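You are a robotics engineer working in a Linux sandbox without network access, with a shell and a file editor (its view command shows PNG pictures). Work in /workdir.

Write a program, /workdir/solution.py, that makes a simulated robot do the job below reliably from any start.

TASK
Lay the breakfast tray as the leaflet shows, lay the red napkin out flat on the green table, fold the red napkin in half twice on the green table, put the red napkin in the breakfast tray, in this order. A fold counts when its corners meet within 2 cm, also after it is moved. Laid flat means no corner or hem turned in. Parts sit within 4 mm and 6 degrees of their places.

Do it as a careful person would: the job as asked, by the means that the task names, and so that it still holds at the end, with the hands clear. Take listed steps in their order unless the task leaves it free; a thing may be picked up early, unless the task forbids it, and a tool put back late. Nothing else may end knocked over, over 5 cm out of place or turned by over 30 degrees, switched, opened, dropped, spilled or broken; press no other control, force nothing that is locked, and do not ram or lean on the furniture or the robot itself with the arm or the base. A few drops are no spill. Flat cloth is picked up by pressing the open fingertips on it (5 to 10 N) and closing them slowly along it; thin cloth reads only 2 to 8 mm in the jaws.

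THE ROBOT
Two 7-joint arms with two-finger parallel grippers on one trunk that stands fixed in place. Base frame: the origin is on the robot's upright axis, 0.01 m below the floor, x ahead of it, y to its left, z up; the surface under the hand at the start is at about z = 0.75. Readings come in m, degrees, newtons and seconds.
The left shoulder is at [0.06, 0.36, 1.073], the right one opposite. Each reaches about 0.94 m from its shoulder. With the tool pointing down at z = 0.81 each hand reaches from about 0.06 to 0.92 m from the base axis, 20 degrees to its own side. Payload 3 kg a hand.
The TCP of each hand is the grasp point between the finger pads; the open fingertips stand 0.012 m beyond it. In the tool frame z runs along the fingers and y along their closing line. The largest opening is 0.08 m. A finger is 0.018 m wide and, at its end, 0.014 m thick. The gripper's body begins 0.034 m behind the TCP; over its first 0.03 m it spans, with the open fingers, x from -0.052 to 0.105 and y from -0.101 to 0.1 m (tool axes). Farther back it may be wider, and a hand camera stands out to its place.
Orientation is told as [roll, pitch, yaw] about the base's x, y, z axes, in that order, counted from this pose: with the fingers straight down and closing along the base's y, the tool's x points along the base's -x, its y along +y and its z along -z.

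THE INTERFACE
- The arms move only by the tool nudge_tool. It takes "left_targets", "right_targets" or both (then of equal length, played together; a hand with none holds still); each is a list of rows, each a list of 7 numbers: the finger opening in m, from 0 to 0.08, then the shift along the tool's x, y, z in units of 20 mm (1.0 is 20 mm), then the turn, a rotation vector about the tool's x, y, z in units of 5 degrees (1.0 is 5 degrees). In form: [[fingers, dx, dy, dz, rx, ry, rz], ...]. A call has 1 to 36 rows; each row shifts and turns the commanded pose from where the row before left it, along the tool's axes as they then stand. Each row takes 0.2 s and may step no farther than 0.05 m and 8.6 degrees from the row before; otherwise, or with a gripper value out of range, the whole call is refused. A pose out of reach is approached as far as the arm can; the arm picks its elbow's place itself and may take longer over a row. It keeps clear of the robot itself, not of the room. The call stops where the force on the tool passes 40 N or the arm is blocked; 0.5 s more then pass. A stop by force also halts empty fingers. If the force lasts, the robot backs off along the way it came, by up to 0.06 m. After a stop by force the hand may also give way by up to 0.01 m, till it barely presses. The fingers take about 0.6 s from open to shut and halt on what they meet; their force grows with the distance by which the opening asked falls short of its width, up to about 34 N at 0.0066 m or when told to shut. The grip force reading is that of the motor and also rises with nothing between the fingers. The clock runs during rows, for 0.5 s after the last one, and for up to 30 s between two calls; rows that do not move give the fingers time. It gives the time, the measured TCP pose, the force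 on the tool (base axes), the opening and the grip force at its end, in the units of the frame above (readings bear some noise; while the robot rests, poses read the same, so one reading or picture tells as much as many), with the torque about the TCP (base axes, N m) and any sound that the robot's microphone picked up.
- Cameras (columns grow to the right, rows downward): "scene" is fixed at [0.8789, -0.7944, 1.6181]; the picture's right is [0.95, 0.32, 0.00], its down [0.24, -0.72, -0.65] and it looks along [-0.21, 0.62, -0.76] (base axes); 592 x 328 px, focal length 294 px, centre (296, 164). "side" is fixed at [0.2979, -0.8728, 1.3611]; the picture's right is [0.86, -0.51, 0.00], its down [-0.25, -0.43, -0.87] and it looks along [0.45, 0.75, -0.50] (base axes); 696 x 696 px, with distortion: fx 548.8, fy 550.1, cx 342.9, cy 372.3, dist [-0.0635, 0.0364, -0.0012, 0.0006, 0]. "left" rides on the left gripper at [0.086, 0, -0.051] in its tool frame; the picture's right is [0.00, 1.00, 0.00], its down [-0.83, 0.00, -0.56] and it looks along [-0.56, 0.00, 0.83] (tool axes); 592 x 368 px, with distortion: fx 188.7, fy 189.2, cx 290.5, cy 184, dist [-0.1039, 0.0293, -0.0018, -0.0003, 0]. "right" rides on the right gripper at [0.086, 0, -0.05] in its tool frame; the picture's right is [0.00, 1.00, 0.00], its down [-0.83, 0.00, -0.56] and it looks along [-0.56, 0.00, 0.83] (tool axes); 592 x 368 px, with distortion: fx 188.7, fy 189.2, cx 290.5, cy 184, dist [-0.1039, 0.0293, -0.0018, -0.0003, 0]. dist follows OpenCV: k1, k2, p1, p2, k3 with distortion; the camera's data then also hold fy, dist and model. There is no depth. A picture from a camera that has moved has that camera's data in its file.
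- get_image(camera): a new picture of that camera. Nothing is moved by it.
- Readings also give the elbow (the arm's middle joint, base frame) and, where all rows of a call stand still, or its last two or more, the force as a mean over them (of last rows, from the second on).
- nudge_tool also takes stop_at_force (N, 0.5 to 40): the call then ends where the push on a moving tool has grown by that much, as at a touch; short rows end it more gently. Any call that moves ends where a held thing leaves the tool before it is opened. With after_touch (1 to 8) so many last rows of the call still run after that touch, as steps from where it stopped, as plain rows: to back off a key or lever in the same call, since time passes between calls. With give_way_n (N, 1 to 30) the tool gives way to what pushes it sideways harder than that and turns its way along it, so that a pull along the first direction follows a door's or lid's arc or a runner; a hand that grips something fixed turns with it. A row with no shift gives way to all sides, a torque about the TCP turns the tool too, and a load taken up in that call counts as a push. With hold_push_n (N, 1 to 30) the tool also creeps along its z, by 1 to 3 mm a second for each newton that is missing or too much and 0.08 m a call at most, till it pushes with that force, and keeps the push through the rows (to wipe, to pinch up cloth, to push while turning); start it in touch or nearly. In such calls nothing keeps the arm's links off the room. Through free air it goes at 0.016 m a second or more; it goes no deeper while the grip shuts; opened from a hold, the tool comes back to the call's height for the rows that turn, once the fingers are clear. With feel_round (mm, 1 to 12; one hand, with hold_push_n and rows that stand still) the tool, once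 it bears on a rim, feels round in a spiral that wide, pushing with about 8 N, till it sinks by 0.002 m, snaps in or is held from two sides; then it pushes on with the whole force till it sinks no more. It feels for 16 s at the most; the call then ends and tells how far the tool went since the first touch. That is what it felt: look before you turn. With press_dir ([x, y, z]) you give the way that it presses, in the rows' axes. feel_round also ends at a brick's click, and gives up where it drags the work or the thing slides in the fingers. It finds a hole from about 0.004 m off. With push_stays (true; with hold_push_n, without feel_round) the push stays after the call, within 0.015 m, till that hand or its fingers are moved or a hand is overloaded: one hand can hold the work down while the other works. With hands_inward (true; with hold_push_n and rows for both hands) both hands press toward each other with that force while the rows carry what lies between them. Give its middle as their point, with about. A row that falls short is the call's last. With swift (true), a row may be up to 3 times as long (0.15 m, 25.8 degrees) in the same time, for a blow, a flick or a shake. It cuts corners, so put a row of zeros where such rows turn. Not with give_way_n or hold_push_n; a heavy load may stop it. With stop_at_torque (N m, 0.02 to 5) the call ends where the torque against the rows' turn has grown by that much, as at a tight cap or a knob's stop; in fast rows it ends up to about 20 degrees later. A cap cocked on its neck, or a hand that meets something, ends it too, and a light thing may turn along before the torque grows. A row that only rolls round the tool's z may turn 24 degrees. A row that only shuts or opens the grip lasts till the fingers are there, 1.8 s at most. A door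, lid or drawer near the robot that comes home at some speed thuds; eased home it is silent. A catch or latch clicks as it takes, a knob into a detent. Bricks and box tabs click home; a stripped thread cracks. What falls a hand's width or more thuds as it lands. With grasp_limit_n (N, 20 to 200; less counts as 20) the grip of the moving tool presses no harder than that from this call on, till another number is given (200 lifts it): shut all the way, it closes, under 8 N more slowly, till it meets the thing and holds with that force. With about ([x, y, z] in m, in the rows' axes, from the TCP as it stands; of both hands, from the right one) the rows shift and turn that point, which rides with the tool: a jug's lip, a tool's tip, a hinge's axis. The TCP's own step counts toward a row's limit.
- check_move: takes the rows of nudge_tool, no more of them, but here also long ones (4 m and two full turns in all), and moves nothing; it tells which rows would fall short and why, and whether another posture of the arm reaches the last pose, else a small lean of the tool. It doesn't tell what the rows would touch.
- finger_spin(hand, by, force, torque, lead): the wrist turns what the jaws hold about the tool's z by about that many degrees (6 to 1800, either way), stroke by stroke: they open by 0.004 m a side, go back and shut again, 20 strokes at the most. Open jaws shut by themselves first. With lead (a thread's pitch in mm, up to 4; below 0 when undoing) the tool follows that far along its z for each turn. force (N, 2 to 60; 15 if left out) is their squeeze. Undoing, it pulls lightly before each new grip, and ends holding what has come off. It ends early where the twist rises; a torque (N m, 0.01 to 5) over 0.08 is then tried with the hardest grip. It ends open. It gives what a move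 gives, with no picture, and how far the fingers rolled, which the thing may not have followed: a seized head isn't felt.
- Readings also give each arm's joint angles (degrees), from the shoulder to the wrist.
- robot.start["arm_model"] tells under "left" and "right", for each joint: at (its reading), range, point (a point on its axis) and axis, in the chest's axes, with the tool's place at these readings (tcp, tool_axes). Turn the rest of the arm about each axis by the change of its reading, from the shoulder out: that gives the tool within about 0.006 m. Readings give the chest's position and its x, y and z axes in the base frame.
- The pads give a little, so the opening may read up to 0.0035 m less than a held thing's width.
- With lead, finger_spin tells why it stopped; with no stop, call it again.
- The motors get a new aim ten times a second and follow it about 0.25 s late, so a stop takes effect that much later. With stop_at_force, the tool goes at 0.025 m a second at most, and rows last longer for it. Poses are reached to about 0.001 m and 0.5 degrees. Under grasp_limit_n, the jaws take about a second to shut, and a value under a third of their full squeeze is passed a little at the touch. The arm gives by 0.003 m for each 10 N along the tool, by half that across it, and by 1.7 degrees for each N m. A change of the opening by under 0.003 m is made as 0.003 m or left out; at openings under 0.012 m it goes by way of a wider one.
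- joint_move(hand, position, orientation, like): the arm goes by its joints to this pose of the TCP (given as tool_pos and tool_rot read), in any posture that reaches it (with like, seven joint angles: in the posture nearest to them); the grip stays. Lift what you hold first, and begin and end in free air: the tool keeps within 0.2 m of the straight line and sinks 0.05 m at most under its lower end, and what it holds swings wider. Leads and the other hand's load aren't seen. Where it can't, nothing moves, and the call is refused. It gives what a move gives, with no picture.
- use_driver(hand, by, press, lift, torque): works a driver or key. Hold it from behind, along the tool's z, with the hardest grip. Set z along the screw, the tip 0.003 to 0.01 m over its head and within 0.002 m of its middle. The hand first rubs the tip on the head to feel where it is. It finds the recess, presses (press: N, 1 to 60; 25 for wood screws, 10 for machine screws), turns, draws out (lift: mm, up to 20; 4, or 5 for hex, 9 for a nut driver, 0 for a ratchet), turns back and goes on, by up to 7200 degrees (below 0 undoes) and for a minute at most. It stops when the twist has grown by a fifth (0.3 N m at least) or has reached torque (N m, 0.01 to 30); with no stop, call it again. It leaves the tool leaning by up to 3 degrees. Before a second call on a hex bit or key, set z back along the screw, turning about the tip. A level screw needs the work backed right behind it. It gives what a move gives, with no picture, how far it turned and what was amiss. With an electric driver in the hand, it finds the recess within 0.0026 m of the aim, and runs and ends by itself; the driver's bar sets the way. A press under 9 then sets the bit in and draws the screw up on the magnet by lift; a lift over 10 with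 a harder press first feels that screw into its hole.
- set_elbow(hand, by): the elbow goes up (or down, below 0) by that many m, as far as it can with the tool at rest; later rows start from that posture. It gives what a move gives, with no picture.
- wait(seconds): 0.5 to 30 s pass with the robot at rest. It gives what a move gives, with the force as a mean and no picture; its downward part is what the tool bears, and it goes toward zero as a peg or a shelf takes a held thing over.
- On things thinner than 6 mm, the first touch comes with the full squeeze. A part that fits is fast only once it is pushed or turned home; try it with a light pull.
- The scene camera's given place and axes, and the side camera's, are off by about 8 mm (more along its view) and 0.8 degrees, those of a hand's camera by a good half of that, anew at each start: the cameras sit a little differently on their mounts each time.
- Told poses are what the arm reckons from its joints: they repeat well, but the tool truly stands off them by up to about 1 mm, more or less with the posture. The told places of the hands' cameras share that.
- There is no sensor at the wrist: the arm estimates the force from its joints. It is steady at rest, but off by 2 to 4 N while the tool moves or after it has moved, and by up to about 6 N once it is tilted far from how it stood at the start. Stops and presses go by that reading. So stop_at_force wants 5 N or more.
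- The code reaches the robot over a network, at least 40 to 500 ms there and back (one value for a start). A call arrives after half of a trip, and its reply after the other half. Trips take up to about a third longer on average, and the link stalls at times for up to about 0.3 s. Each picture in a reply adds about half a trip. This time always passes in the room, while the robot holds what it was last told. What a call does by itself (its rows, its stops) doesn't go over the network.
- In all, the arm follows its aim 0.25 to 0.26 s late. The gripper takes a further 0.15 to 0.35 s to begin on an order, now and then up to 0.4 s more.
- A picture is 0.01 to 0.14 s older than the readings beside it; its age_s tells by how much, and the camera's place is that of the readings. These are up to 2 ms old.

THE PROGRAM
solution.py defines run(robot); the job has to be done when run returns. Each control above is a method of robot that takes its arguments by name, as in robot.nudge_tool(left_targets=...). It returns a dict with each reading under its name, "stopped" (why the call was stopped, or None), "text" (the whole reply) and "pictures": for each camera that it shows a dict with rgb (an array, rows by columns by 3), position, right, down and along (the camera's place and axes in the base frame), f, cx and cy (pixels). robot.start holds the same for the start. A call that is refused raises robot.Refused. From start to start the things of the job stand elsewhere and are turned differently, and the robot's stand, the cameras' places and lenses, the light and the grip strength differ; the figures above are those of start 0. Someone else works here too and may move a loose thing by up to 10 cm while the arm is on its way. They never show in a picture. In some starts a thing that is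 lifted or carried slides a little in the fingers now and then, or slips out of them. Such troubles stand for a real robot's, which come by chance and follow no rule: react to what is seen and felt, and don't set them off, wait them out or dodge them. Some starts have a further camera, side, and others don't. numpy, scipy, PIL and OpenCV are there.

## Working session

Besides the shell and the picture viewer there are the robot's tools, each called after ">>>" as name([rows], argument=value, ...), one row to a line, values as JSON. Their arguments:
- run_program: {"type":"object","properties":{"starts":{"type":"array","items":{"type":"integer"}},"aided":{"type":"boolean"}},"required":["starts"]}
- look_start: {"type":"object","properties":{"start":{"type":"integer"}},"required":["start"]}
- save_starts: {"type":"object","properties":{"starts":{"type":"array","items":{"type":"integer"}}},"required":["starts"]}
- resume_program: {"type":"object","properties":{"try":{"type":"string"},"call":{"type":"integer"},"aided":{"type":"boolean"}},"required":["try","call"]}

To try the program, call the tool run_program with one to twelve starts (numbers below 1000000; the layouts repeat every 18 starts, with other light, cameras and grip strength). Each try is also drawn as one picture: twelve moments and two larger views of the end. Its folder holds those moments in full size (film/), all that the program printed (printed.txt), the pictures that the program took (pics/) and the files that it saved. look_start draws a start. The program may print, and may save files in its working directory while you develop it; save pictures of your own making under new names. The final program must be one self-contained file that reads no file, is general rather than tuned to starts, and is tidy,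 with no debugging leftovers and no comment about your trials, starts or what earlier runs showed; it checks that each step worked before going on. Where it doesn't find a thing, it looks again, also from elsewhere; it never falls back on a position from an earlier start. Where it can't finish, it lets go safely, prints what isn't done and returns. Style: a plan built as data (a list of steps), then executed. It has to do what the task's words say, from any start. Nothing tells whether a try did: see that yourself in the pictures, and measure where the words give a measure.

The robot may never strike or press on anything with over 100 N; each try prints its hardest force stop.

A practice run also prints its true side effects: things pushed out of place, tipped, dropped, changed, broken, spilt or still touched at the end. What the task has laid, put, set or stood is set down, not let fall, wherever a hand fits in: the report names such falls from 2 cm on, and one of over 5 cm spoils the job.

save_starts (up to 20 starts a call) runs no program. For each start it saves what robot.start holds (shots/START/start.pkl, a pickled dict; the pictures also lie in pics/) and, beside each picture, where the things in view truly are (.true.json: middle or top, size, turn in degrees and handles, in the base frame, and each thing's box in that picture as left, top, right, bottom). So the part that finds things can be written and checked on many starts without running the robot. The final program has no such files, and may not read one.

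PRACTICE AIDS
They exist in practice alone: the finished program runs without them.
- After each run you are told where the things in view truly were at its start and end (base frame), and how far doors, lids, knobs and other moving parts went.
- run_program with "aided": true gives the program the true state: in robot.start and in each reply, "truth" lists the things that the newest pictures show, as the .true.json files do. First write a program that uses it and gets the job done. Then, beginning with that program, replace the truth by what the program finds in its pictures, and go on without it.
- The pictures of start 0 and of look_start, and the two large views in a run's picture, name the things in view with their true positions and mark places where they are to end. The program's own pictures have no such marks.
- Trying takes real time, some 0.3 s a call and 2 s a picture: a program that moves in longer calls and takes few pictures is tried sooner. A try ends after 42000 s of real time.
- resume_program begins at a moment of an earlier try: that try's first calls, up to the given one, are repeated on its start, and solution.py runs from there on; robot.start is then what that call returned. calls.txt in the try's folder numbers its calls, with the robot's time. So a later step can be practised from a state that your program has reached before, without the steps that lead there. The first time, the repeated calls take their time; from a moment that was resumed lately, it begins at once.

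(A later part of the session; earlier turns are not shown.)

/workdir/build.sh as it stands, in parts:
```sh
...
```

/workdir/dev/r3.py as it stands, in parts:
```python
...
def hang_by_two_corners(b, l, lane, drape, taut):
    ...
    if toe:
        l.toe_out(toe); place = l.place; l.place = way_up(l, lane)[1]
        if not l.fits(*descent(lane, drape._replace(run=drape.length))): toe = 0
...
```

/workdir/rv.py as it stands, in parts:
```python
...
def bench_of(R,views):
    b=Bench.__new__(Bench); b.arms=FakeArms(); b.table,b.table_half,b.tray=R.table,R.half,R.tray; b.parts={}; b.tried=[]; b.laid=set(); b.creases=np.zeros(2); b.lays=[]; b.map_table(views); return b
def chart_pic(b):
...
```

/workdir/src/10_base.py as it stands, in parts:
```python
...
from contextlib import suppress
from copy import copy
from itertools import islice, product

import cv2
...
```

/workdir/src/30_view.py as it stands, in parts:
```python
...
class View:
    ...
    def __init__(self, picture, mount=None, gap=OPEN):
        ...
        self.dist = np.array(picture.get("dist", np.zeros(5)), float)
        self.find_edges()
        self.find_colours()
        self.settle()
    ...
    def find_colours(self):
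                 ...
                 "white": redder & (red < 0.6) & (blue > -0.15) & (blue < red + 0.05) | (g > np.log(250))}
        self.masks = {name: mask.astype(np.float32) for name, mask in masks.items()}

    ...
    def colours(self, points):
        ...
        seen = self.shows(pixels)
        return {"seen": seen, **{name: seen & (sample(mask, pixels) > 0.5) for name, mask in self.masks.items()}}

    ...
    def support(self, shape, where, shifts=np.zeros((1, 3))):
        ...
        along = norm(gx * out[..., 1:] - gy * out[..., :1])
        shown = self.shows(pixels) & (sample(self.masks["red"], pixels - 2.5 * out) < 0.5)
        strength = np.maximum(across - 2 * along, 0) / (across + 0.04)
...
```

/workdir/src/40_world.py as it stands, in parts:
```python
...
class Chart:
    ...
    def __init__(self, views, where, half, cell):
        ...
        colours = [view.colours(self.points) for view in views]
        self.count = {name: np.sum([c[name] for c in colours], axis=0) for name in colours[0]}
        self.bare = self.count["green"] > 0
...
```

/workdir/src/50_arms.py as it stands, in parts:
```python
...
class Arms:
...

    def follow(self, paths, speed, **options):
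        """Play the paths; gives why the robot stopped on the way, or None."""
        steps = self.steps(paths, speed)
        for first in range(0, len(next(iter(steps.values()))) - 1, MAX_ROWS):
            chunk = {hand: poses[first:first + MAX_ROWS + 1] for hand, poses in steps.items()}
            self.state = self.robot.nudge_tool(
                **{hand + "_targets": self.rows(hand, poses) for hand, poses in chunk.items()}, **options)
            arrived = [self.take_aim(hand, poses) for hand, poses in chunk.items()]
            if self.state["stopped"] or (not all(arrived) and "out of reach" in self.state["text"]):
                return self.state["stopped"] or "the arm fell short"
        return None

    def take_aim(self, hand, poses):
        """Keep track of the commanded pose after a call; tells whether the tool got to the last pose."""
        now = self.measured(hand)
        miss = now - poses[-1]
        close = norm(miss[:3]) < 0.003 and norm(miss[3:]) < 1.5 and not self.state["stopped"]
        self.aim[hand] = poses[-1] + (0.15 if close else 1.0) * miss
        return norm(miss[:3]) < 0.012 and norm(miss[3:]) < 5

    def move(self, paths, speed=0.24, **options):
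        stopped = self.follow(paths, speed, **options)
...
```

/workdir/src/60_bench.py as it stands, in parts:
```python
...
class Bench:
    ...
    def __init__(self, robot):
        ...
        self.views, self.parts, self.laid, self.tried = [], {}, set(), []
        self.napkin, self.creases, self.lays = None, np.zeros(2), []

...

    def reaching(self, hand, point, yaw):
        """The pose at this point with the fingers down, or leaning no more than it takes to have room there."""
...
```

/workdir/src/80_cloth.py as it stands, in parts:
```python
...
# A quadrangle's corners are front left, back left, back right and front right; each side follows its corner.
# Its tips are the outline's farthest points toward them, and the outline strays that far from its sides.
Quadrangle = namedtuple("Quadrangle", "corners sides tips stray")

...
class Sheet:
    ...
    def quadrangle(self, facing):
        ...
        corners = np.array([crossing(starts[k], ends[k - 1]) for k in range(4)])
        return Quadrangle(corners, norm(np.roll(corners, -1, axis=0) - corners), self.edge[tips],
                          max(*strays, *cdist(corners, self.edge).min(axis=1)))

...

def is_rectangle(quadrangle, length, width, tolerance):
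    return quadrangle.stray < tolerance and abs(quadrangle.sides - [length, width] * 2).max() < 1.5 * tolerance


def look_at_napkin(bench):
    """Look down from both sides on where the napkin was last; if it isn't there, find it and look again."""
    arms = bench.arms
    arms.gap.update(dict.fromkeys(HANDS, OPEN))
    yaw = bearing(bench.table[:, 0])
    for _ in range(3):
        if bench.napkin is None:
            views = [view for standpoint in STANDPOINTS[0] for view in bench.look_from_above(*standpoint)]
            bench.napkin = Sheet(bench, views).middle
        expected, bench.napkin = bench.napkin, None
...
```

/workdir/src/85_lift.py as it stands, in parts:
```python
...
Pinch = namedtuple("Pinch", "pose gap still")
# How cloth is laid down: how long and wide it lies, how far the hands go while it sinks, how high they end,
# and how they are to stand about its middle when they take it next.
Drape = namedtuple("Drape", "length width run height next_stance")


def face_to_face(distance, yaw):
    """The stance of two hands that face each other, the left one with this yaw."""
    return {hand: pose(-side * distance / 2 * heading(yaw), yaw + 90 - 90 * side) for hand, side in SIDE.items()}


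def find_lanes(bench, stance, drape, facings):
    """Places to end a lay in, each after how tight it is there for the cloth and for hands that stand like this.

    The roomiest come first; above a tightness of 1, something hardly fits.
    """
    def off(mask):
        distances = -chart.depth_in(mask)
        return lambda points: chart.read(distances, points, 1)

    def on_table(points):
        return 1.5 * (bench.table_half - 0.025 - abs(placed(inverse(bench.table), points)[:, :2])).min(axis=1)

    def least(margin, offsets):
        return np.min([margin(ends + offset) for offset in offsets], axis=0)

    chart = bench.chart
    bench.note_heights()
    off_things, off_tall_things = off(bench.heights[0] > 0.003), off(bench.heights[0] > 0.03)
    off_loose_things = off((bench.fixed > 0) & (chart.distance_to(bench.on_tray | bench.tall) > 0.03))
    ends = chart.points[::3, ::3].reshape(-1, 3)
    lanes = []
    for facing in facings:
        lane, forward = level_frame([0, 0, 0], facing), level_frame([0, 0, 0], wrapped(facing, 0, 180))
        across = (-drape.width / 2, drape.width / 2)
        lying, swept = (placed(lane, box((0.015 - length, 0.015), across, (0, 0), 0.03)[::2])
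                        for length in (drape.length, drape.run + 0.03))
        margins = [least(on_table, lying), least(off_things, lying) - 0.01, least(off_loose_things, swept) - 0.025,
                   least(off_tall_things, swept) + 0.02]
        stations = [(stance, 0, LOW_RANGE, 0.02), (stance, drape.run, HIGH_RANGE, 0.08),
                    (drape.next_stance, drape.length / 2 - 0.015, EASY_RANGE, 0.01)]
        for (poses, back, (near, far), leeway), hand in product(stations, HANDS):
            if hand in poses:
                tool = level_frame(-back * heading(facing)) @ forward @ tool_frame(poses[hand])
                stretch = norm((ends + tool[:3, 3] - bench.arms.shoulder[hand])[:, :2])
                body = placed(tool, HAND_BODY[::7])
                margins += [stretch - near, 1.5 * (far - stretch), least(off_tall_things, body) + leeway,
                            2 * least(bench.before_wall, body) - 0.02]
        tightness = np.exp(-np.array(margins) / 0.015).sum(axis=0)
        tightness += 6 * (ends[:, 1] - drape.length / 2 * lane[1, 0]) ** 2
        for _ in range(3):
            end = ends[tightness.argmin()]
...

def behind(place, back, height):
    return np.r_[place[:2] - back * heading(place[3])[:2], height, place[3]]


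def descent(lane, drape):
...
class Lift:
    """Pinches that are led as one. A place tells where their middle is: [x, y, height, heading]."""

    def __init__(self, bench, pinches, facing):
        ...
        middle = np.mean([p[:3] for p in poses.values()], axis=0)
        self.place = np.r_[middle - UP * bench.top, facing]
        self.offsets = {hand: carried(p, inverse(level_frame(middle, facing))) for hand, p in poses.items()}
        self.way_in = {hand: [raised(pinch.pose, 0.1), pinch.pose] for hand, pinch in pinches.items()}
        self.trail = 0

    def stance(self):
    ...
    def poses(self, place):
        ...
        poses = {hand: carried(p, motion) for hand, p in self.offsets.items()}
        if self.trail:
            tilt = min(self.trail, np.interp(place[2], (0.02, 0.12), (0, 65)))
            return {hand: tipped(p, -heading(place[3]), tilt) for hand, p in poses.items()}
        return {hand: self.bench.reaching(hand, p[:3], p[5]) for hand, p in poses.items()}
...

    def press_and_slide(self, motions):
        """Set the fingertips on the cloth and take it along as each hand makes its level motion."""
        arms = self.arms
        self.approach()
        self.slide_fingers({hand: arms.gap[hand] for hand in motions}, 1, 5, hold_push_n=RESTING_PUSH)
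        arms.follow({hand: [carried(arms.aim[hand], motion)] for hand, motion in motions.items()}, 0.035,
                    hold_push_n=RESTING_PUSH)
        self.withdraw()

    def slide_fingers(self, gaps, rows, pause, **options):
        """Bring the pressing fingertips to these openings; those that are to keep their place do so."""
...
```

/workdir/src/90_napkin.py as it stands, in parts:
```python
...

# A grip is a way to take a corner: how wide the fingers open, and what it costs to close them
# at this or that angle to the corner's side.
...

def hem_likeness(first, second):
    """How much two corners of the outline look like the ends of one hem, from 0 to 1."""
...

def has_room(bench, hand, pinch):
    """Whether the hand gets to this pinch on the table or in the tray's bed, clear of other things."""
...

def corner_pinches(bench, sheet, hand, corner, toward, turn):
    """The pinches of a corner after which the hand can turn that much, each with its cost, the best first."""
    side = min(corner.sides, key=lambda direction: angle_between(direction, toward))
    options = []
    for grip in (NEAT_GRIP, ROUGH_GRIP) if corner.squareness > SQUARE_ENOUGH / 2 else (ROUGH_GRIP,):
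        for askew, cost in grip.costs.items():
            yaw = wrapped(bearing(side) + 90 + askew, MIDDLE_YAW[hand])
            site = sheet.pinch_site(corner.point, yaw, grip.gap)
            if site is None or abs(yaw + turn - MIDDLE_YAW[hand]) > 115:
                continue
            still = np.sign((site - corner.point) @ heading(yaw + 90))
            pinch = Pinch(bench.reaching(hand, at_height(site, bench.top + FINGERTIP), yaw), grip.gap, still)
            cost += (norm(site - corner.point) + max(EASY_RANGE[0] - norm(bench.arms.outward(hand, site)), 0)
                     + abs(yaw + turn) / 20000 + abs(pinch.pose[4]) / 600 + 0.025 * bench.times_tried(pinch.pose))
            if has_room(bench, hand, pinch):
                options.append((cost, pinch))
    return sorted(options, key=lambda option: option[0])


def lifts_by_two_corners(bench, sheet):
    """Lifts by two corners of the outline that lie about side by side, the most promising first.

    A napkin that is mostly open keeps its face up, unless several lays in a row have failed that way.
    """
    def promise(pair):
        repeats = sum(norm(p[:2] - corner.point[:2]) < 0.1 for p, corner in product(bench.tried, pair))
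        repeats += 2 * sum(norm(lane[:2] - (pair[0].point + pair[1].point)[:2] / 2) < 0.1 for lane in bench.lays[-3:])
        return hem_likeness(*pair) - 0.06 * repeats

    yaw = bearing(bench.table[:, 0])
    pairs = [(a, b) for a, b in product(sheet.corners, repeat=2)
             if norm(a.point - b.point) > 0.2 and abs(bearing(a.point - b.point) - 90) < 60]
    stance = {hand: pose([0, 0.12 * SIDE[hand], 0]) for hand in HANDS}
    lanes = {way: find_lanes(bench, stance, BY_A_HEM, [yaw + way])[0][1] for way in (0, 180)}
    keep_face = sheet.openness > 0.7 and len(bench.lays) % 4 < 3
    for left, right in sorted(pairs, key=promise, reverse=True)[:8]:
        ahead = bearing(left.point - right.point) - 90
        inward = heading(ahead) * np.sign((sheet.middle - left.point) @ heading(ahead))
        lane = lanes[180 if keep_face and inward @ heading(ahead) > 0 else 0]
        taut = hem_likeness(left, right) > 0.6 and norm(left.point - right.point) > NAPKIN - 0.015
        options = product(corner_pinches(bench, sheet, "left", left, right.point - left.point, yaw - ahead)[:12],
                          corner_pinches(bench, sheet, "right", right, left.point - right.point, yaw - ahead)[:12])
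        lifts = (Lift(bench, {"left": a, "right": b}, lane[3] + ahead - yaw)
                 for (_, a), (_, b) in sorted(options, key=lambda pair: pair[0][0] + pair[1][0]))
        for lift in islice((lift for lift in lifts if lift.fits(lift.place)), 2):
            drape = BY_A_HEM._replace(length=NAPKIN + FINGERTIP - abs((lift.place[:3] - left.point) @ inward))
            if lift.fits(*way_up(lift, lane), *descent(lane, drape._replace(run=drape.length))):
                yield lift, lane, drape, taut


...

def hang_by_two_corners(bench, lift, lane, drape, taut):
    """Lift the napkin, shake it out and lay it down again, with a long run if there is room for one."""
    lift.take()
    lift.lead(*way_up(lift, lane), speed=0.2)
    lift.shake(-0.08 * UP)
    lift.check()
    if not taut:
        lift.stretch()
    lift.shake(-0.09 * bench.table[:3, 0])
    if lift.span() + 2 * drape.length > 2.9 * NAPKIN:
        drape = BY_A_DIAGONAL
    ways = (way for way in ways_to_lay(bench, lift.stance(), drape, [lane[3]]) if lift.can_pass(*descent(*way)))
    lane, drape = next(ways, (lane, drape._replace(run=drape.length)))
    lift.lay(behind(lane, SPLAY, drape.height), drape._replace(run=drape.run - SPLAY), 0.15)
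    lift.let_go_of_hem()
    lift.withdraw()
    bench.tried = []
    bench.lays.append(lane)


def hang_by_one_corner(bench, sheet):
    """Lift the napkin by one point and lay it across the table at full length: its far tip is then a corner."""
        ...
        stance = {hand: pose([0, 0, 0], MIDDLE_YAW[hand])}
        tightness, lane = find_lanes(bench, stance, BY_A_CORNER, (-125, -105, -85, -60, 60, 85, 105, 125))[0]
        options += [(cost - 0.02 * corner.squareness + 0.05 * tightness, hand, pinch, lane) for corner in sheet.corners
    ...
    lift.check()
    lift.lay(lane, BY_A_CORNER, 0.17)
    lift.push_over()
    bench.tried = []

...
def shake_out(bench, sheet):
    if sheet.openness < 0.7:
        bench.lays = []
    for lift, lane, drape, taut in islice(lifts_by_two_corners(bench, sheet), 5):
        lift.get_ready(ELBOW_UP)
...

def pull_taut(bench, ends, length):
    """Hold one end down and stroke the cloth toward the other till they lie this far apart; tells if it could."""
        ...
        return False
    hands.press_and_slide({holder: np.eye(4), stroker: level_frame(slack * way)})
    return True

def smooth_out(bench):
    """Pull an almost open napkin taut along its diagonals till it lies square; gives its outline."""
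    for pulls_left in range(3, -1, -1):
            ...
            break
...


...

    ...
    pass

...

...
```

```bash
cd /workdir && python3 t19.py 042 051 063 2>&1 | cut -c1-135 | head -34; grep -h "sheet" runs/065_start7/log.txt | cut -c1-50
```

```text
1 8 [[7,-3],[5,5]] pre [370,366,375,373,9] post [182,370,183,372,8] [2.1,2.2] 063_start19 587
1 10 [[6,-4],[9,-3]] pre [360,345,367,365,7] post [373,185,370,187,10] [2.0,2.0] 042_start10 603
1 12 [[-2,3],[10,-7]] pre [364,360,371,366,10] post [187,370,182,376,8] [2.2,2.2] 042_start13 490
1 12 [[4,5],[8,1]] pre [376,376,351,369,6] post [191,374,181,367,7] [2.3,2.3] 042_start2 375
1 13 [[4,10],[-1,-3]] pre [362,373,376,358,8] post [178,379,191,379,7] [2.1,2.1] 051_start3 525
1 13 [[7,-6],[11,-8]] pre [374,370,365,367,5] post [188,377,182,376,12] [2.2,2.2] 051_start31 424
1 13 [[11,1],[9,5]] pre [363,368,357,356,11] post [372,179,367,189,7] [2.2,2.2] 051_start6 724
1 16 [[6,5],[5,-8]] pre [374,368,360,369,7] post [188,372,180,375,7] [2.4,2.4] 042_start9 660
1 16 [[7,-8],[16,-2]] pre [368,374,369,368,6] post [374,181,373,183,7] [2.3,2.3] 051_start0 389
1 16 [[10,-6],[10,-10]] pre [380,364,369,369,9] post [373,182,373,184,11] [2.3,2.3] 051_start0 750
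1 17 [[6,2],[16,3]] pre [374,369,364,367,9] post [183,373,184,369,6] [2.2,2.2] 051_start20 396
1 17 [[10,-1],[10,-10]] pre [376,373,366,362,6] post [379,182,375,182,10] [2.1,2.1] 042_start4 427
1 25 [[-3,-8],[3,-19]] pre [367,364,374,360,10] post [189,377,179,372,11] [2.4,2.4] 042_start9 597
1 31 [[8,-16],[21,-22]] pre [373,358,363,367,5] post [185,382,178,375,19] [2.2,2.2] 051_start27 459
1 31 [[14,8],[21,24]] pre [367,374,368,361,7] post [186,380,182,364,13] [2.2,2.2] 051_start31 819
1 38 [[29,-25],[12,0]] pre [375,374,373,363,5] post [188,373,185,373,6] [2.3,2.0] 042_start2 666
1 39 [[9,6],[34,20]] pre [374,370,373,366,11] post [183,373,186,372,8] [2.2,2.2] 051_start20 536
2 31 [[2,12],[21,15],[4,4],[-4,-4]] pre [179,377,175,382,7] post [189,189,193,178,16] [3.5,2.9] 042_start13 517
2 39 [[1,3],[7,-33],[13,5],[-13,-5]] pre [181,380,180,376,4] post [196,186,190,184,14] [2.3,3.2] 042_start2 693
2 44 [[22,-25],[-4,4],[-11,3],[11,-3]] pre [180,378,177,375,7] post [193,170,197,188,22] [13.7,3.2] 051_start20 422
2 60 [[43,10],[-9,-4],[13,10],[-13,-10]] pre [181,382,176,376,10] post [200,174,186,186,17] [5.2,14.3] 051_start31 451
2 62 [[11,-2],[-28,46],[-1,-2],[1,2]] pre [178,374,180,375,17] post [190,196,193,181,16] [2.9,3.2] 063_start19 615
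2 86 [[35,-10],[-43,-48],[-9,-7],[9,7]] pre [372,178,373,180,6] post [226,160,188,187,26] [3.3,2.9] 051_start6 751
2 118 [[20,-56],[-7,42],[-32,48],[32,-48]] pre [180,378,177,375,9] post [196,213,182,175,35] [2.9,14.0] 051_start20 562
2 126 [[26,63],[-29,-39],[-30,-48],[30,48]] pre [179,385,177,380,19] post [179,225,205,166,35] [14.1,3.4] 051_start27 486
2 144 [[-30,-65],[46,55],[-28,-45],[28,45]] pre [384,179,377,177,6] post [183,236,214,174,36] [2.1,3.2] 042_start4 455
2 157 [[33,-65],[-26,18],[-48,61],[48,-61]] pre [179,383,181,373,6] post [247,249,165,175,54] [2.4,2.5] 051_start3 551
2 160 [[24,83],[-35,-19],[30,67],[-30,-67]] pre [177,379,180,379,17] post [154,196,271,183,36] [15.0,2.9] 051_start0 416
2 207 [[30,81],[-24,-111],[37,86],[-37,-86]] pre [178,379,178,377,16] post [160,269,304,182,60] [15.0,14.4] 051_start0 777
[9 623s] sheet [364 359 363 365] 9 ([[-225, 52, 3]
[14 630s] sheet [364 361 365 367] 10 ([[-225, 52, 
[36 668s] sheet [186 374 185 371] 4 ([[-170, 50, 0
[40 674s] sheet [186 378 184 373] 5 ([[-170, 50, 0
[62 715s] sheet [180 174 201 188] 15 ([[-134, 46, 
[99 784s] sheet [179 174 198 187] 14 ([[-134, 46, 
```

```bash
cd /workdir && python3 - <<'E'
from ed import *
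f='src/10_base.py'
sub(f,"from copy import copy\n","from copy import copy\nfrom functools import cached_property\n")
f='src/30_view.py'
sub(f,"        self.find_edges()\n","")
fn(f,'.find_edges','''
    @cached_property
    def slopes(self):
        r, g, b = cv2.split(np.log(cv2.GaussianBlur(self.rgb, (0, 0), 0.8) + 15))
        tones = cv2.merge([(r + g + b) / 3, 2 * (r - g), 2 * (b - g)])
        return [cv2.Sobel(tones, cv2.CV_32F, dx, 1 - dx, scale=0.125) for dx in (1, 0)]
''')
sub(f,"self.masks = {name: mask.astype(np.float32) for name, mask in masks.items()}","self.masks = {name: mask * np.uint8(255) for name, mask in masks.items()}")
sub(f,"(sample(mask, pixels) > 0.5)","(sample(mask, pixels) > 127)")
sub(f,"pixels - 2.5 * out) < 0.5)","pixels - 2.5 * out) < 128)")
f='src/40_world.py'
sub(f,"np.sum([c[name] for c in colours], axis=0)","np.sum([c[name] for c in colours], axis=0, dtype=np.int16)")
f='src/50_arms.py'
fn(f,'.follow','''
    def follow(self, paths, speed, **options):
        """Play the paths; gives why the robot stopped on the way, or None. A small shortfall is made good."""
        steps = self.steps(paths, speed)
        for first in range(0, len(next(iter(steps.values()))) - 1, MAX_ROWS):
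            chunk = {hand: poses[first:first + MAX_ROWS + 1] for hand, poses in steps.items()}
            short = self.play(chunk, options)
            if short and not self.state["stopped"] and all(norm((self.aim[hand] - poses[-1])[:3]) < 0.06
                                                           for hand, poses in chunk.items()):
                short = self.play(self.steps({hand: poses[-1:] for hand, poses in chunk.items()}, speed), options)
            if self.state["stopped"] or short:
                return self.state["stopped"] or "the arm fell short"
        return None

    def play(self, steps, options):
        """Make one call of these steps; tells whether an arm fell short."""
        self.state = self.robot.nudge_tool(
            **{hand + "_targets": self.rows(hand, poses) for hand, poses in steps.items()}, **options)
        arrived = [self.take_aim(hand, poses) for hand, poses in steps.items()]
        return not all(arrived) and "out of reach" in self.state["text"]
''')
f='src/60_bench.py'
sub(f,"self.napkin, self.creases, self.lays = None, np.zeros(2), []","self.napkin, self.creases, self.last_held, self.vain_lifts = None, np.zeros(2), [], 0")
sub(f,"""    def reaching(self""","""    def within_edges(self, points):
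        return (self.table_half - abs(placed(inverse(self.table), points)[..., :2])).min(axis=-1)

    def reaching(self""")
f='src/80_cloth.py'
sub(f,"""# Its tips are the outline's farthest points toward them, and the outline strays that far from its sides.
Quadrangle = namedtuple("Quadrangle", "corners sides tips stray")""","""# Its tips are the outline's farthest points toward them. The outline strays that far from its sides,
# and by its bluntness from its corners.
Quadrangle = namedtuple("Quadrangle", "corners sides tips stray bluntness")""")
sub(f,"""self.edge[tips],
                          max(*strays, *cdist(corners, self.edge).min(axis=1)))""","""self.edge[tips], max(strays),
                          cdist(corners, self.edge).min(axis=1))""")
fn(f,'is_rectangle','''
def is_rectangle(quadrangle, length, width, tolerance):
    return max(quadrangle.stray, *abs(quadrangle.sides - [length, width] * 2)) < tolerance


def is_flat(sheet):
    """Whether the napkin lies at its full size. A corner may curl up, if it shows in full from some side."""
    corners, sides, _, stray, bluntness = sheet.quadrangle(0)
    spans = (sides[:2] + sides[2:]) / 2
    shown = sheet.chart.read(sheet.chart.count["red"], corners + 0.006 * unit(sheet.middle - corners)) > 0
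    return (spans.mean() > NAPKIN - 0.006 and spans.min() > NAPKIN - 0.009 and stray < 0.012
            and (bluntness < np.where(shown, 0.015, 0.009)).all())
''')
f='src/85_lift.py'
sub(f,"""# How cloth is laid down: how long and wide it lies, how far the hands go while it sinks, how high they end,
# and how they are to stand about its middle when they take it next.
Drape = namedtuple("Drape", "length width run height next_stance")""","""# How cloth is laid down: how long and wide it lies, how far the hands go while it sinks, how high they end,
# by what angle their fingers trail, and how they are to stand about its middle when they take it next.
Drape = namedtuple("Drape", "length width run height trail next_stances")""")
fn(f,'face_to_face','''
def face_to_face(distance, yaw, ahead=0.0):
    """The stance of two hands that face each other, the left one with this yaw."""
    return {hand: pose(ahead * heading(0) - side * distance / 2 * heading(yaw), yaw + 90 - 90 * side)
            for hand, side in SIDE.items()}
''')
fn(f,'find_lanes','''
def find_lanes(bench, stance, drape, facings):
    """Places to end a lay in, each after how tight it is there for the cloth and for hands that stand like this.

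    The roomiest come first; above a tightness of 1, something hardly fits.
    """
    def off(mask):
        return chart.read(-chart.depth_in(mask), ends, 1)

    def least(margin, offsets):
        """For each end, the least that the margin comes to at these offsets from it."""
        cells = np.round(offsets @ bench.table[:3, :2] / (3 * chart.cell)).astype(int)
        shape = np.zeros([2 * abs(cells).max() + 1] * 2, np.uint8)
        shape[tuple(cells.T + abs(cells).max())] = 1
        return cv2.erode(margin.astype(np.float32), shape, borderType=cv2.BORDER_REPLICATE)

    chart = bench.chart
    bench.note_heights()
    ends = chart.point(np.moveaxis(np.indices(np.array(chart.bare.shape) // 3 + 20), 0, -1) * 3 - 30)
    on_table, off_wall = 1.5 * (bench.within_edges(ends) - 0.03), 2 * bench.before_wall(ends) - 0.02
    off_things, off_tall_things = off(bench.heights[0] > 0.003), off(bench.heights[0] > 0.03)
    off_loose_things = off((bench.fixed > 0) & (chart.distance_to(bench.on_tray | bench.tall) > 0.03))
    stations = [(stance, 0, LOW_RANGE, 0.02), (stance, drape.run, HIGH_RANGE, 0.08)]
    stations += [(poses, drape.length / 2 - 0.015, EASY_RANGE, 0.01) for poses in drape.next_stances]
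    lanes = []
    for facing in facings:
        lane, forward = level_frame([0, 0, 0], facing), level_frame([0, 0, 0], wrapped(facing, 0, 180))
        across = (-drape.width / 2, drape.width / 2)
        lying, swept = (placed(lane, box((0.015 - length, 0.015), across, (0, 0), 0.03))
                        for length in (drape.length, drape.run + 0.03))
        margins = [least(on_table, lying), least(off_things, lying) - 0.01, least(off_loose_things, swept) - 0.025,
                   least(off_tall_things, swept) + 0.02]
        for (poses, back, (near, far), leeway), hand in product(stations, HANDS):
            if hand in poses:
                tool = level_frame(-back * heading(facing)) @ forward @ tool_frame(poses[hand])
                stretch = norm((ends + tool[:3, 3] - bench.arms.shoulder[hand])[..., :2])
                body = placed(tool, HAND_BODY)
                margins += [stretch - near, 1.5 * (far - stretch), least(off_tall_things, body) + leeway,
                            least(off_wall, body)]
        tightness = np.exp(-np.array(margins) / 0.015).sum(axis=0)
        tightness += 6 * (ends[..., 1] - drape.length / 2 * lane[1, 0]) ** 2
        for _ in range(3):
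            end = ends.reshape(-1, 3)[tightness.argmin()]
            lanes.append((tightness.min(), np.r_[end[:2], drape.height, facing, drape.trail]))
            tightness[norm(ends - end) < 0.025] = np.inf
    return sorted(lanes, key=lambda option: option[0])
''')
fn(f,'behind','''
def behind(place, back, height):
    return np.r_[place[:2] - back * heading(place[3])[:2], height, place[3:]]
''')
sub(f,'''"""Pinches that are led as one. A place tells where their middle is: [x, y, height, heading]."""''','''"""Pinches that are led as one. A place tells where their middle is: [x, y, height, heading, trail]."""''')
sub(f,"np.r_[middle - UP * bench.top, facing]","np.r_[middle - UP * bench.top, facing, 0]")
sub(f,"        self.trail = 0\n","")
sub(f,"""        if self.trail:
            tilt = min(self.trail, np.interp(place[2], (0.02, 0.12), (0, 65)))
""","""        if place[4]:
            tilt = min(place[4], np.interp(place[2], (0.02, 0.12), (0, 65)))
""")
E
grep -n "bench.lays\|np.r_\[placed(entered" src/*.py; sed -n 1,30p t16.py | head -5
```

```text
src/90_napkin.py:59:        repeats += 2 * sum(norm(lane[:2] - (pair[0].point + pair[1].point)[:2] / 2) < 0.1 for lane in bench.lays[-3:])
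src/90_napkin.py:67:    keep_face = sheet.openness > 0.7 and len(bench.lays) % 4 < 3
src/90_napkin.py:104:    bench.lays.append(lane)
src/90_napkin.py:149:        bench.lays = []
src/90_napkin.py:313:    end = np.r_[placed(entered, [PACKET_REACH - TIP_GAP, 0, 0])[:2], TRAY_FLOOR + 0.03, way]
"""outcome of lifts by what was gripped"""
import re,glob,sys,numpy as np,collections
R=[]
for f in sorted(sum((glob.glob(f'runs/{a}_start*/log.txt') for a in sys.argv[1:]),[])):
    cur=None; P=[]; span=None; laid=False
```

```bash
cd /workdir && python3 - <<'E'
from ed import *
sub('src/50_arms.py',"""                short = self.play(self.steps({hand: poses[-1:] for hand, poses in chunk.items()}, speed), options)""","""                short = self.play(self.steps({hand: poses[-1:] for hand, poses in chunk.items()}, 0.05), options)""")
f='src/85_lift.py'
fn(f,'.press_and_slide','''
    def press_and_slide(self, motions):
        """Set the fingertips on the cloth and take it along as each hand goes through its level motions."""
        arms = self.arms
        self.approach()
        self.slide_fingers({hand: arms.gap[hand] for hand in motions}, 1, 5, hold_push_n=RESTING_PUSH)
        arms.follow({hand: [carried(arms.aim[hand], motion) for motion in way] for hand, way in motions.items()},
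                    0.035, hold_push_n=RESTING_PUSH)
        self.withdraw()
''')
fn(f,'.toe_out','')
f='src/90_napkin.py'
s=open(f).read()
a=s.index("# A grip is a way"); b=s.index("def hem_likeness")
s=s[:a]+'''NARROW_GAP, WIDE_GAP = 0.048, 0.066
ONE_LAYER_READS = 0.00255
AT_HEMS = [{hand: pose([ahead, 0.14 * side, 0]) for hand, side in SIDE.items()} for ahead in (-0.165, 0.165)]
BY_A_HEM = Drape(0.36, 0.37, 0.39, 0.04, 0, [face_to_face(0.33, -90), *AT_HEMS])
BY_A_DIAGONAL = Drape(0.29, 0.48, 0.32, 0.05, 0, [])
BY_A_CORNER = Drape(0.46, 0.2, 0.47, 0.03, 0, [])
SHAKING_HEIGHT = 0.42


'''+s[b:]
open(f,'w').write(s)
fn('src/85_lift.py','face_to_face','''
def face_to_face(distance, yaw):
    """The stance of two hands that face each other, the left one with this yaw."""
    return {hand: pose(-side * distance / 2 * heading(yaw), yaw + 90 - 90 * side) for hand, side in SIDE.items()}
''')
fn(f,'has_room','''
def count_near(point, others):
    return sum(norm(p[:2] - point[:2]) < 0.09 for p in others)


def has_room(bench, hand, pinch):
    """Whether the hand gets to this pinch on the table or in the tray's bed, clear of other things."""
    tips = placed(tool_frame(pinch.pose), finger_points(pinch.gap))
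    return (bench.room(hand, pinch.pose) > 0 and bench.within_edges(tips).min() > 0.002
            and bench.clearance(tips) > -TRAY_FLOOR - 0.004
            and norm(bench.arms.outward(hand, pinch.pose)) > LOW_RANGE[0] - 0.03)
''')
fn(f,'corner_pinches','''
def corner_pinches(bench, sheet, hand, corner, toward, turn):
    """The pinches of a corner after which the hand can turn that much, each with its cost, the best first.

    Narrow jaws take the top layer alone. They open wider where they close aslant to the weave or have missed.
    """
    side = min(corner.sides, key=lambda direction: angle_between(direction, toward))
    options = []
    for askew in range(0, 360, 15):
        gap = min(NARROW_GAP + 0.006 * (count_near(corner.point, bench.tried) + (20 < askew % 90 < 70)), WIDE_GAP)
        yaw = wrapped(bearing(side) + 90 + askew, MIDDLE_YAW[hand])
        site = sheet.pinch_site(corner.point, yaw, gap) if abs(yaw + turn - MIDDLE_YAW[hand]) < 115 else None
        if site is None:
            continue
        still = np.sign((site - corner.point) @ heading(yaw + 90))
        pinch = Pinch(bench.reaching(hand, at_height(site, bench.top + FINGERTIP), yaw), gap, still)
        costs = [0.04 * (askew % 180 > 0 and corner.squareness > SQUARE_ENOUGH / 2), abs(wrapped(askew, 0, 180)) / 2000,
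                 norm(site - corner.point), 2 * max(EASY_RANGE[0] - norm(bench.arms.outward(hand, site)), 0),
                 abs(yaw + turn) / 20000, abs(pinch.pose[4]) / 600, 0.02 * bench.times_tried(pinch.pose)]
        if has_room(bench, hand, pinch):
            options.append((sum(costs), pinch))
    return sorted(options, key=lambda option: option[0])
''')
fn(f,'lifts_by_two_corners','''
def lifts_by_two_corners(bench, sheet):
    """Lifts by two corners of the outline that lie about side by side, the most promising first.

    The napkin is laid away from the robot. Only when it is held taut by its far hem is it turned over the other way.
    """
    def promise(pair):
        return hem_likeness(*pair) - 0.06 * sum(count_near(c.point, bench.tried + bench.last_held) for c in pair)

    pairs = [(a, b) for a, b in product(sheet.corners, repeat=2)
             if norm(a.point - b.point) > 0.2 and abs(bearing(a.point - b.point) - 90) < 60]
    stance = {hand: pose([0, 0.14 * side, 0]) for hand, side in SIDE.items()}
    facings = bearing(bench.table[:, 0]) + np.array([-10, 0, 10, 20])
    (_, away), (tightness, toward) = (find_lanes(bench, stance, BY_A_HEM, facings + way)[0] for way in (0, 180))
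    for left, right in sorted(pairs, key=promise, reverse=True)[:8]:
        ahead = bearing(left.point - right.point) - 90
        inward = heading(ahead) * np.sign((sheet.middle - left.point) @ heading(ahead))
        taut = hem_likeness(left, right) > 0.6 and abs(norm(left.point - right.point) - NAPKIN) < 0.018
        by_far_hem = taut and sheet.openness > 0.85 and inward @ heading(ahead) < 0
        lane = toward if by_far_hem and tightness < 3 else away
        turn = wrapped(lane[3], 0, 180) - ahead
        options = product(corner_pinches(bench, sheet, "left", left, right.point - left.point, turn)[:12],
                          corner_pinches(bench, sheet, "right", right, left.point - right.point, turn)[:12])
        lifts = (Lift(bench, {"left": a, "right": b}, lane[3] - turn)
                 for (_, a), (_, b) in sorted(options, key=lambda pair: pair[0][0] + pair[1][0]))
        for lift in islice((lift for lift in lifts if lift.fits(lift.place)), 2):
            drape = BY_A_HEM._replace(length=NAPKIN + FINGERTIP - abs((lift.place[:3] - left.point) @ inward))
            if lift.fits(*way_up(lift, lane), *descent(lane, drape._replace(run=drape.length))):
                yield lift, lane, drape, taut
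''')
fn(f,'hang_by_two_corners','''
def hang_by_two_corners(bench, lift, lane, drape, taut):
    """Lift the napkin, shake it out unless it hangs taut, and lay it down with a long run if there is room for one."""
    lift.take()
    times = {hand: count_near(pinch.pose, bench.last_held) + 1 + (bench.arms.opening(hand) > ONE_LAYER_READS)
             for hand, pinch in lift.pinches.items()}
    lift.lead(*way_up(lift, lane), speed=0.2)
    if not taut:
        lift.shake(-0.08 * UP)
        lift.check()
        lift.stretch()
        lift.shake(-0.09 * bench.table[:3, 0])
    if lift.span() + 2 * drape.length > 2.9 * NAPKIN:
        drape = BY_A_DIAGONAL
    ways = (way for way in ways_to_lay(bench, lift.stance(), drape, [lane[3]]) if lift.can_pass(*descent(*way)))
    lane, drape = next(ways, (lane, drape._replace(run=drape.length)))
    lift.lay(behind(lane, SPLAY, drape.height), drape._replace(run=drape.run - SPLAY), 0.15)
    lift.let_go_of_hem()
    lift.withdraw()
    bench.tried, bench.last_held = [], [bench.arms.aim[hand] for hand in HANDS for _ in range(times[hand])]
''')
sub(f,"(-125, -105, -85, -60, 60, 85, 105, 125)","(-105, -90, -75, 75, 90, 105)")
sub(f,"""    lift.lay(lane, BY_A_CORNER, 0.17)
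    lift.push_over()
    bench.tried = []""","""    lift.lay(lane, BY_A_CORNER, 0.17)
    lift.push_over()
    bench.tried, bench.last_held, bench.vain_lifts = [], [], 0""")
sub(f,"""    if sheet.openness < 0.7:
        bench.lays = []
    for lift, lane, drape, taut in islice(lifts_by_two_corners(bench, sheet), 5):""","""    \"\"\"Lift the napkin by two corners, or by one where that isn't possible or has not opened it for long.\"\"\"
    bench.vain_lifts = 0 if sheet.openness > 0.8 else bench.vain_lifts + 1
    for lift, lane, drape, taut in islice(lifts_by_two_corners(bench, sheet), 5 * (bench.vain_lifts < 9)):""")
fn(f,'pull_taut','''
def pull_taut(bench, ends, slack):
    """Hold one end down and stroke this much slack out toward the other, which has more room; tells if it could."""
    off_things = bench.chart.distance_to(bench.fixed > 0)
    fixed, loose = sorted(ends, key=lambda end: min(bench.within_edges(end), bench.chart.read(off_things, end),
                                                    end[0] - EASY_RANGE[0] + 0.05))
    way = unit(loose - fixed)
    holder, stroker = HANDS if way[1] < 0 else HANDS[::-1]
    presses = {holder: pressing(bench, holder, fixed + 0.03 * way, way, 0),
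               stroker: pressing(bench, stroker, loose - max(0.015, 0.03 - slack) * way, -way, slack)}
    if any(press is None for press in presses.values()):
        return False
    hands = Lift(bench, presses, 0)
    hands.get_ready(ELBOW_OUT)
    if not hands.can_pass(hands.place):
        return False
    hands.press_and_slide({holder: [np.eye(4)], stroker: [level_frame(slack * way)]})
    return True
''')
fn(f,'smooth_out','''
def smooth_out(bench):
    """Pull an almost open napkin along its shorter diagonal till it lies flat and square; gives its outline."""
    pulled = np.zeros(2)
    for pulls_left in range(4, -1, -1):
        sheet = look_at_napkin(bench)
        tips = sheet.quadrangle(0).tips
        diagonals = norm(tips[:2] - tips[2:])
        shorter = diagonals.argmin()
        slack = (diagonals.max() if is_flat(sheet) else DIAGONAL + 0.008) - diagonals[shorter]
        helps = sheet.openness > 0.8 and 0.007 < slack < 0.06 and abs(diagonals[shorter] - pulled[shorter]) > 0.003
        if not (helps and pulls_left and pull_taut(bench, tips[shorter::2], slack)):
            break
        pulled[shorter] = diagonals[shorter]
    return sheet
''')
sub(f,"if is_flat(sheet.quadrangle(0)) and","if is_flat(sheet) and")
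s=open(f).read()
a=s.index("Fold = namedtuple"); b=s.index("HEM_INSET, CREASE")
s=s[:a]+'''Fold = namedtuple("Fold", "width gap push drape facings")
FIRST_FOLD = Fold(NAPKIN, 0.052, PINCH_PUSH, Drape(0.185, 0.37, 0.31, 0.028, 55, [face_to_face(0.15, 0)]), (-45, 135))
SECOND_FOLD = Fold(NAPKIN / 2, 0.05, RESTING_PUSH,
                   Drape(0.185, 0.26, 0.31, 0.028, 55, [{"right": pose([0, 0, 0], 60)}]), (0, 180))
'''+s[b:]
open(f,'w').write(s)
sub(f,"""    for lane, drape in ways_to_lay(bench, stance, fold.drape, yaw + np.array(fold.facings)):
""","""    ways = ways_to_lay(bench, stance, fold.drape, yaw + np.array(fold.facings))
    for share, (lane, drape) in product((1, 0.7, 0.4), ways):
        lane = lane * [1, 1, 1, 1, share]
""")
sub(f,"    check_halves(bench, lift)\n    bench.creases","    bench.creases")
fn(f,'check_halves','')
sub(f,"""    lift.lead(behind(lift.place, 0, FOLDING_HEIGHT))
    lift.lay""","""    lift.lead(behind(lift.place, 0, FOLDING_HEIGHT), speed=0.1)
    lift.lay""")
sub(f,"+ 0.02 * heading(yaw), yaw))","+ 0.055 * heading(yaw), yaw))")
fn(f,'slide_packet','''
def slide_packet(bench, packet, *goals):
    """Press on the middle of the folded napkin, which holds its layers together, and slide it through these frames."""
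    turn = bearing((goals[-1] @ inverse(packet))[:, 0])
    hand = Lift(bench, {"right": Pinch(pose(packet[:3, 3] + UP * FINGERTIP, 60 - turn / 2), OPEN, 0)}, 0)
    hand.get_ready(ELBOW_OUT)
    hand.press_and_slide({"right": [goal @ inverse(packet) for goal in goals]})
    bench.creases += turn
''')
sub(f,"""    lift.take(RESTING_PUSH)
    end = np.r_[placed(entered, [PACKET_REACH - TIP_GAP, 0, 0])[:2], TRAY_FLOOR + 0.03, way]""","""    lift.get_ready(ELBOW_OUT)
    lift.take(RESTING_PUSH)
    end = np.r_[placed(entered, [PACKET_REACH - TIP_GAP, 0, 0])[:2], TRAY_FLOOR + 0.03, way, 0]""")
sub(f,"""[:, :2]).max() < TRAY_BED_HALF:
            return
        slide_packet(bench, packet, by_the_bed(bench, turn=45))""","""[:, :2]).max() < TRAY_HALF[1]:
            return
        goal = by_the_bed(bench, turn=45)
        turn = bearing((goal @ inverse(packet))[:, 0])
        slide_packet(bench, packet, packet @ level_frame([0, 0, 0], 0.7 * turn), goal)""")
sub('rv.py',"b.lays=[];","b.last_held=[]; b.vain_lifts=0;")
E
./build.sh; cat > t1.py <<'E'
from rv import *
import time,sys
np.set_printoptions(precision=2,suppress=True)
def after_tray(d):
    R=Run('runs/'+d); ks=sorted(R.pics); N=[int(f[-8:-4]) for f in sorted(glob.glob(R.d+'/top_*'))]
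    N=[n for n in N if n>100]
    b=bench_of(R,[R.view(k) for k in [k for k in ks if k<N[0]-1][-6:-2]]); b.arms.can_follow=lambda p:True
    b.parts={p:R.true(N[0],p) for p in PARTS}; return R,b
class Fake:
    def __init__(s,f,l,w):
        c=placed(f,[[l/2,w/2,0],[-l/2,w/2,0],[-l/2,-w/2,0],[l/2,-w/2,0]]); s.c=c; s.edge=np.vstack([np.linspace(a,b,50) for a,b in zip(c,np.roll(c,-1,0))]); s.f=f
    def quadrangle(s,facing):
        k=int(round(wrapped(facing-bearing(s.f[:,0]))/90)); c=np.roll(s.c,-k,0); return Quadrangle(c,norm(np.roll(c,-1,0)-c),c,0,np.zeros(4))
Lift.get_ready=lambda *a:None; Lift.press_and_slide=lambda l,m:None
if __name__=='__main__':
  for d in sys.argv[1:]:
    R,b=after_tray(d); t0=time.time(); yaw=bearing(b.table[:,0]); T=lambda l:f'{(placed(inverse(b.table),l[1][:3])[:2]*100).round().astype(int)}@{l[1][3]-yaw:.0f} {l[0]:.1f}'
    st={hand: pose([0, 0.14 * SIDE[hand], 0]) for hand in HANDS}; out=[]
    for w in (180,0):
        l=find_lanes(b,st,BY_A_HEM,yaw+w+np.array([-10,0,10,20]))[0]; lane=l[1]; out.append(T(l))
    F=Fake(level_frame(at_height(behind(lane,.165,0)[:3],b.top),lane[3]),NAPKIN,NAPKIN)
    o=list(islice(lifts_to_fold(b,F,FIRST_FOLD),3)); out.append(''.join('ny'[pull_taut(b,F.c[k::2],.02)] for k in (0,1)))
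    if o:
        lift,lane,dr=o[0]; out.append(f'| F1 r{dr.run:.2f} t{lane[4]:.0f}'+T(find_lanes(b,lift.stance(),dr,[lane[3]])[0])); b.creases=np.r_[lane[3],0]; ns=[]
        for turn,dx,dy in ((0,0,0),(8,0,0),(-8,0,0),(0,.02,0),(0,-.02,0),(0,0,.02),(0,0,-.02)):
            o=list(islice(lifts_to_fold(b,Fake(level_frame(at_height(behind(lane,.078,0)[:3]+[dx,dy,0],b.top),lane[3]+turn),NAPKIN/2,NAPKIN),SECOND_FOLD),1)); ns.append(len(o))
            if o and len(ns)==1: out.append(f'| F2 t{o[0][1][4]:.0f}'+T(find_lanes(b,o[0][0].stance(),o[0][2],[o[0][1][3]])[0]))
        out.append(''.join(map(str,ns)))
    print(d[9:],b.table[:2,3],round(yaw),*out,f'{time.time()-t0:.0f}s',flush=True)
E
OMP_NUM_THREADS=1 /usr/bin/time -f %MKB python3 t1.py 051_start0 042_start2 051_start3 042_start4 042_start5 051_start6 034_start7 042_start10 042_start12 042_start13 063_start19 051_start20 051_start28 051_start32 051_start34 063_start35 2>&1 | tail -20
```

```text
bash: line 912: /usr/bin/time: No such file or directory
```

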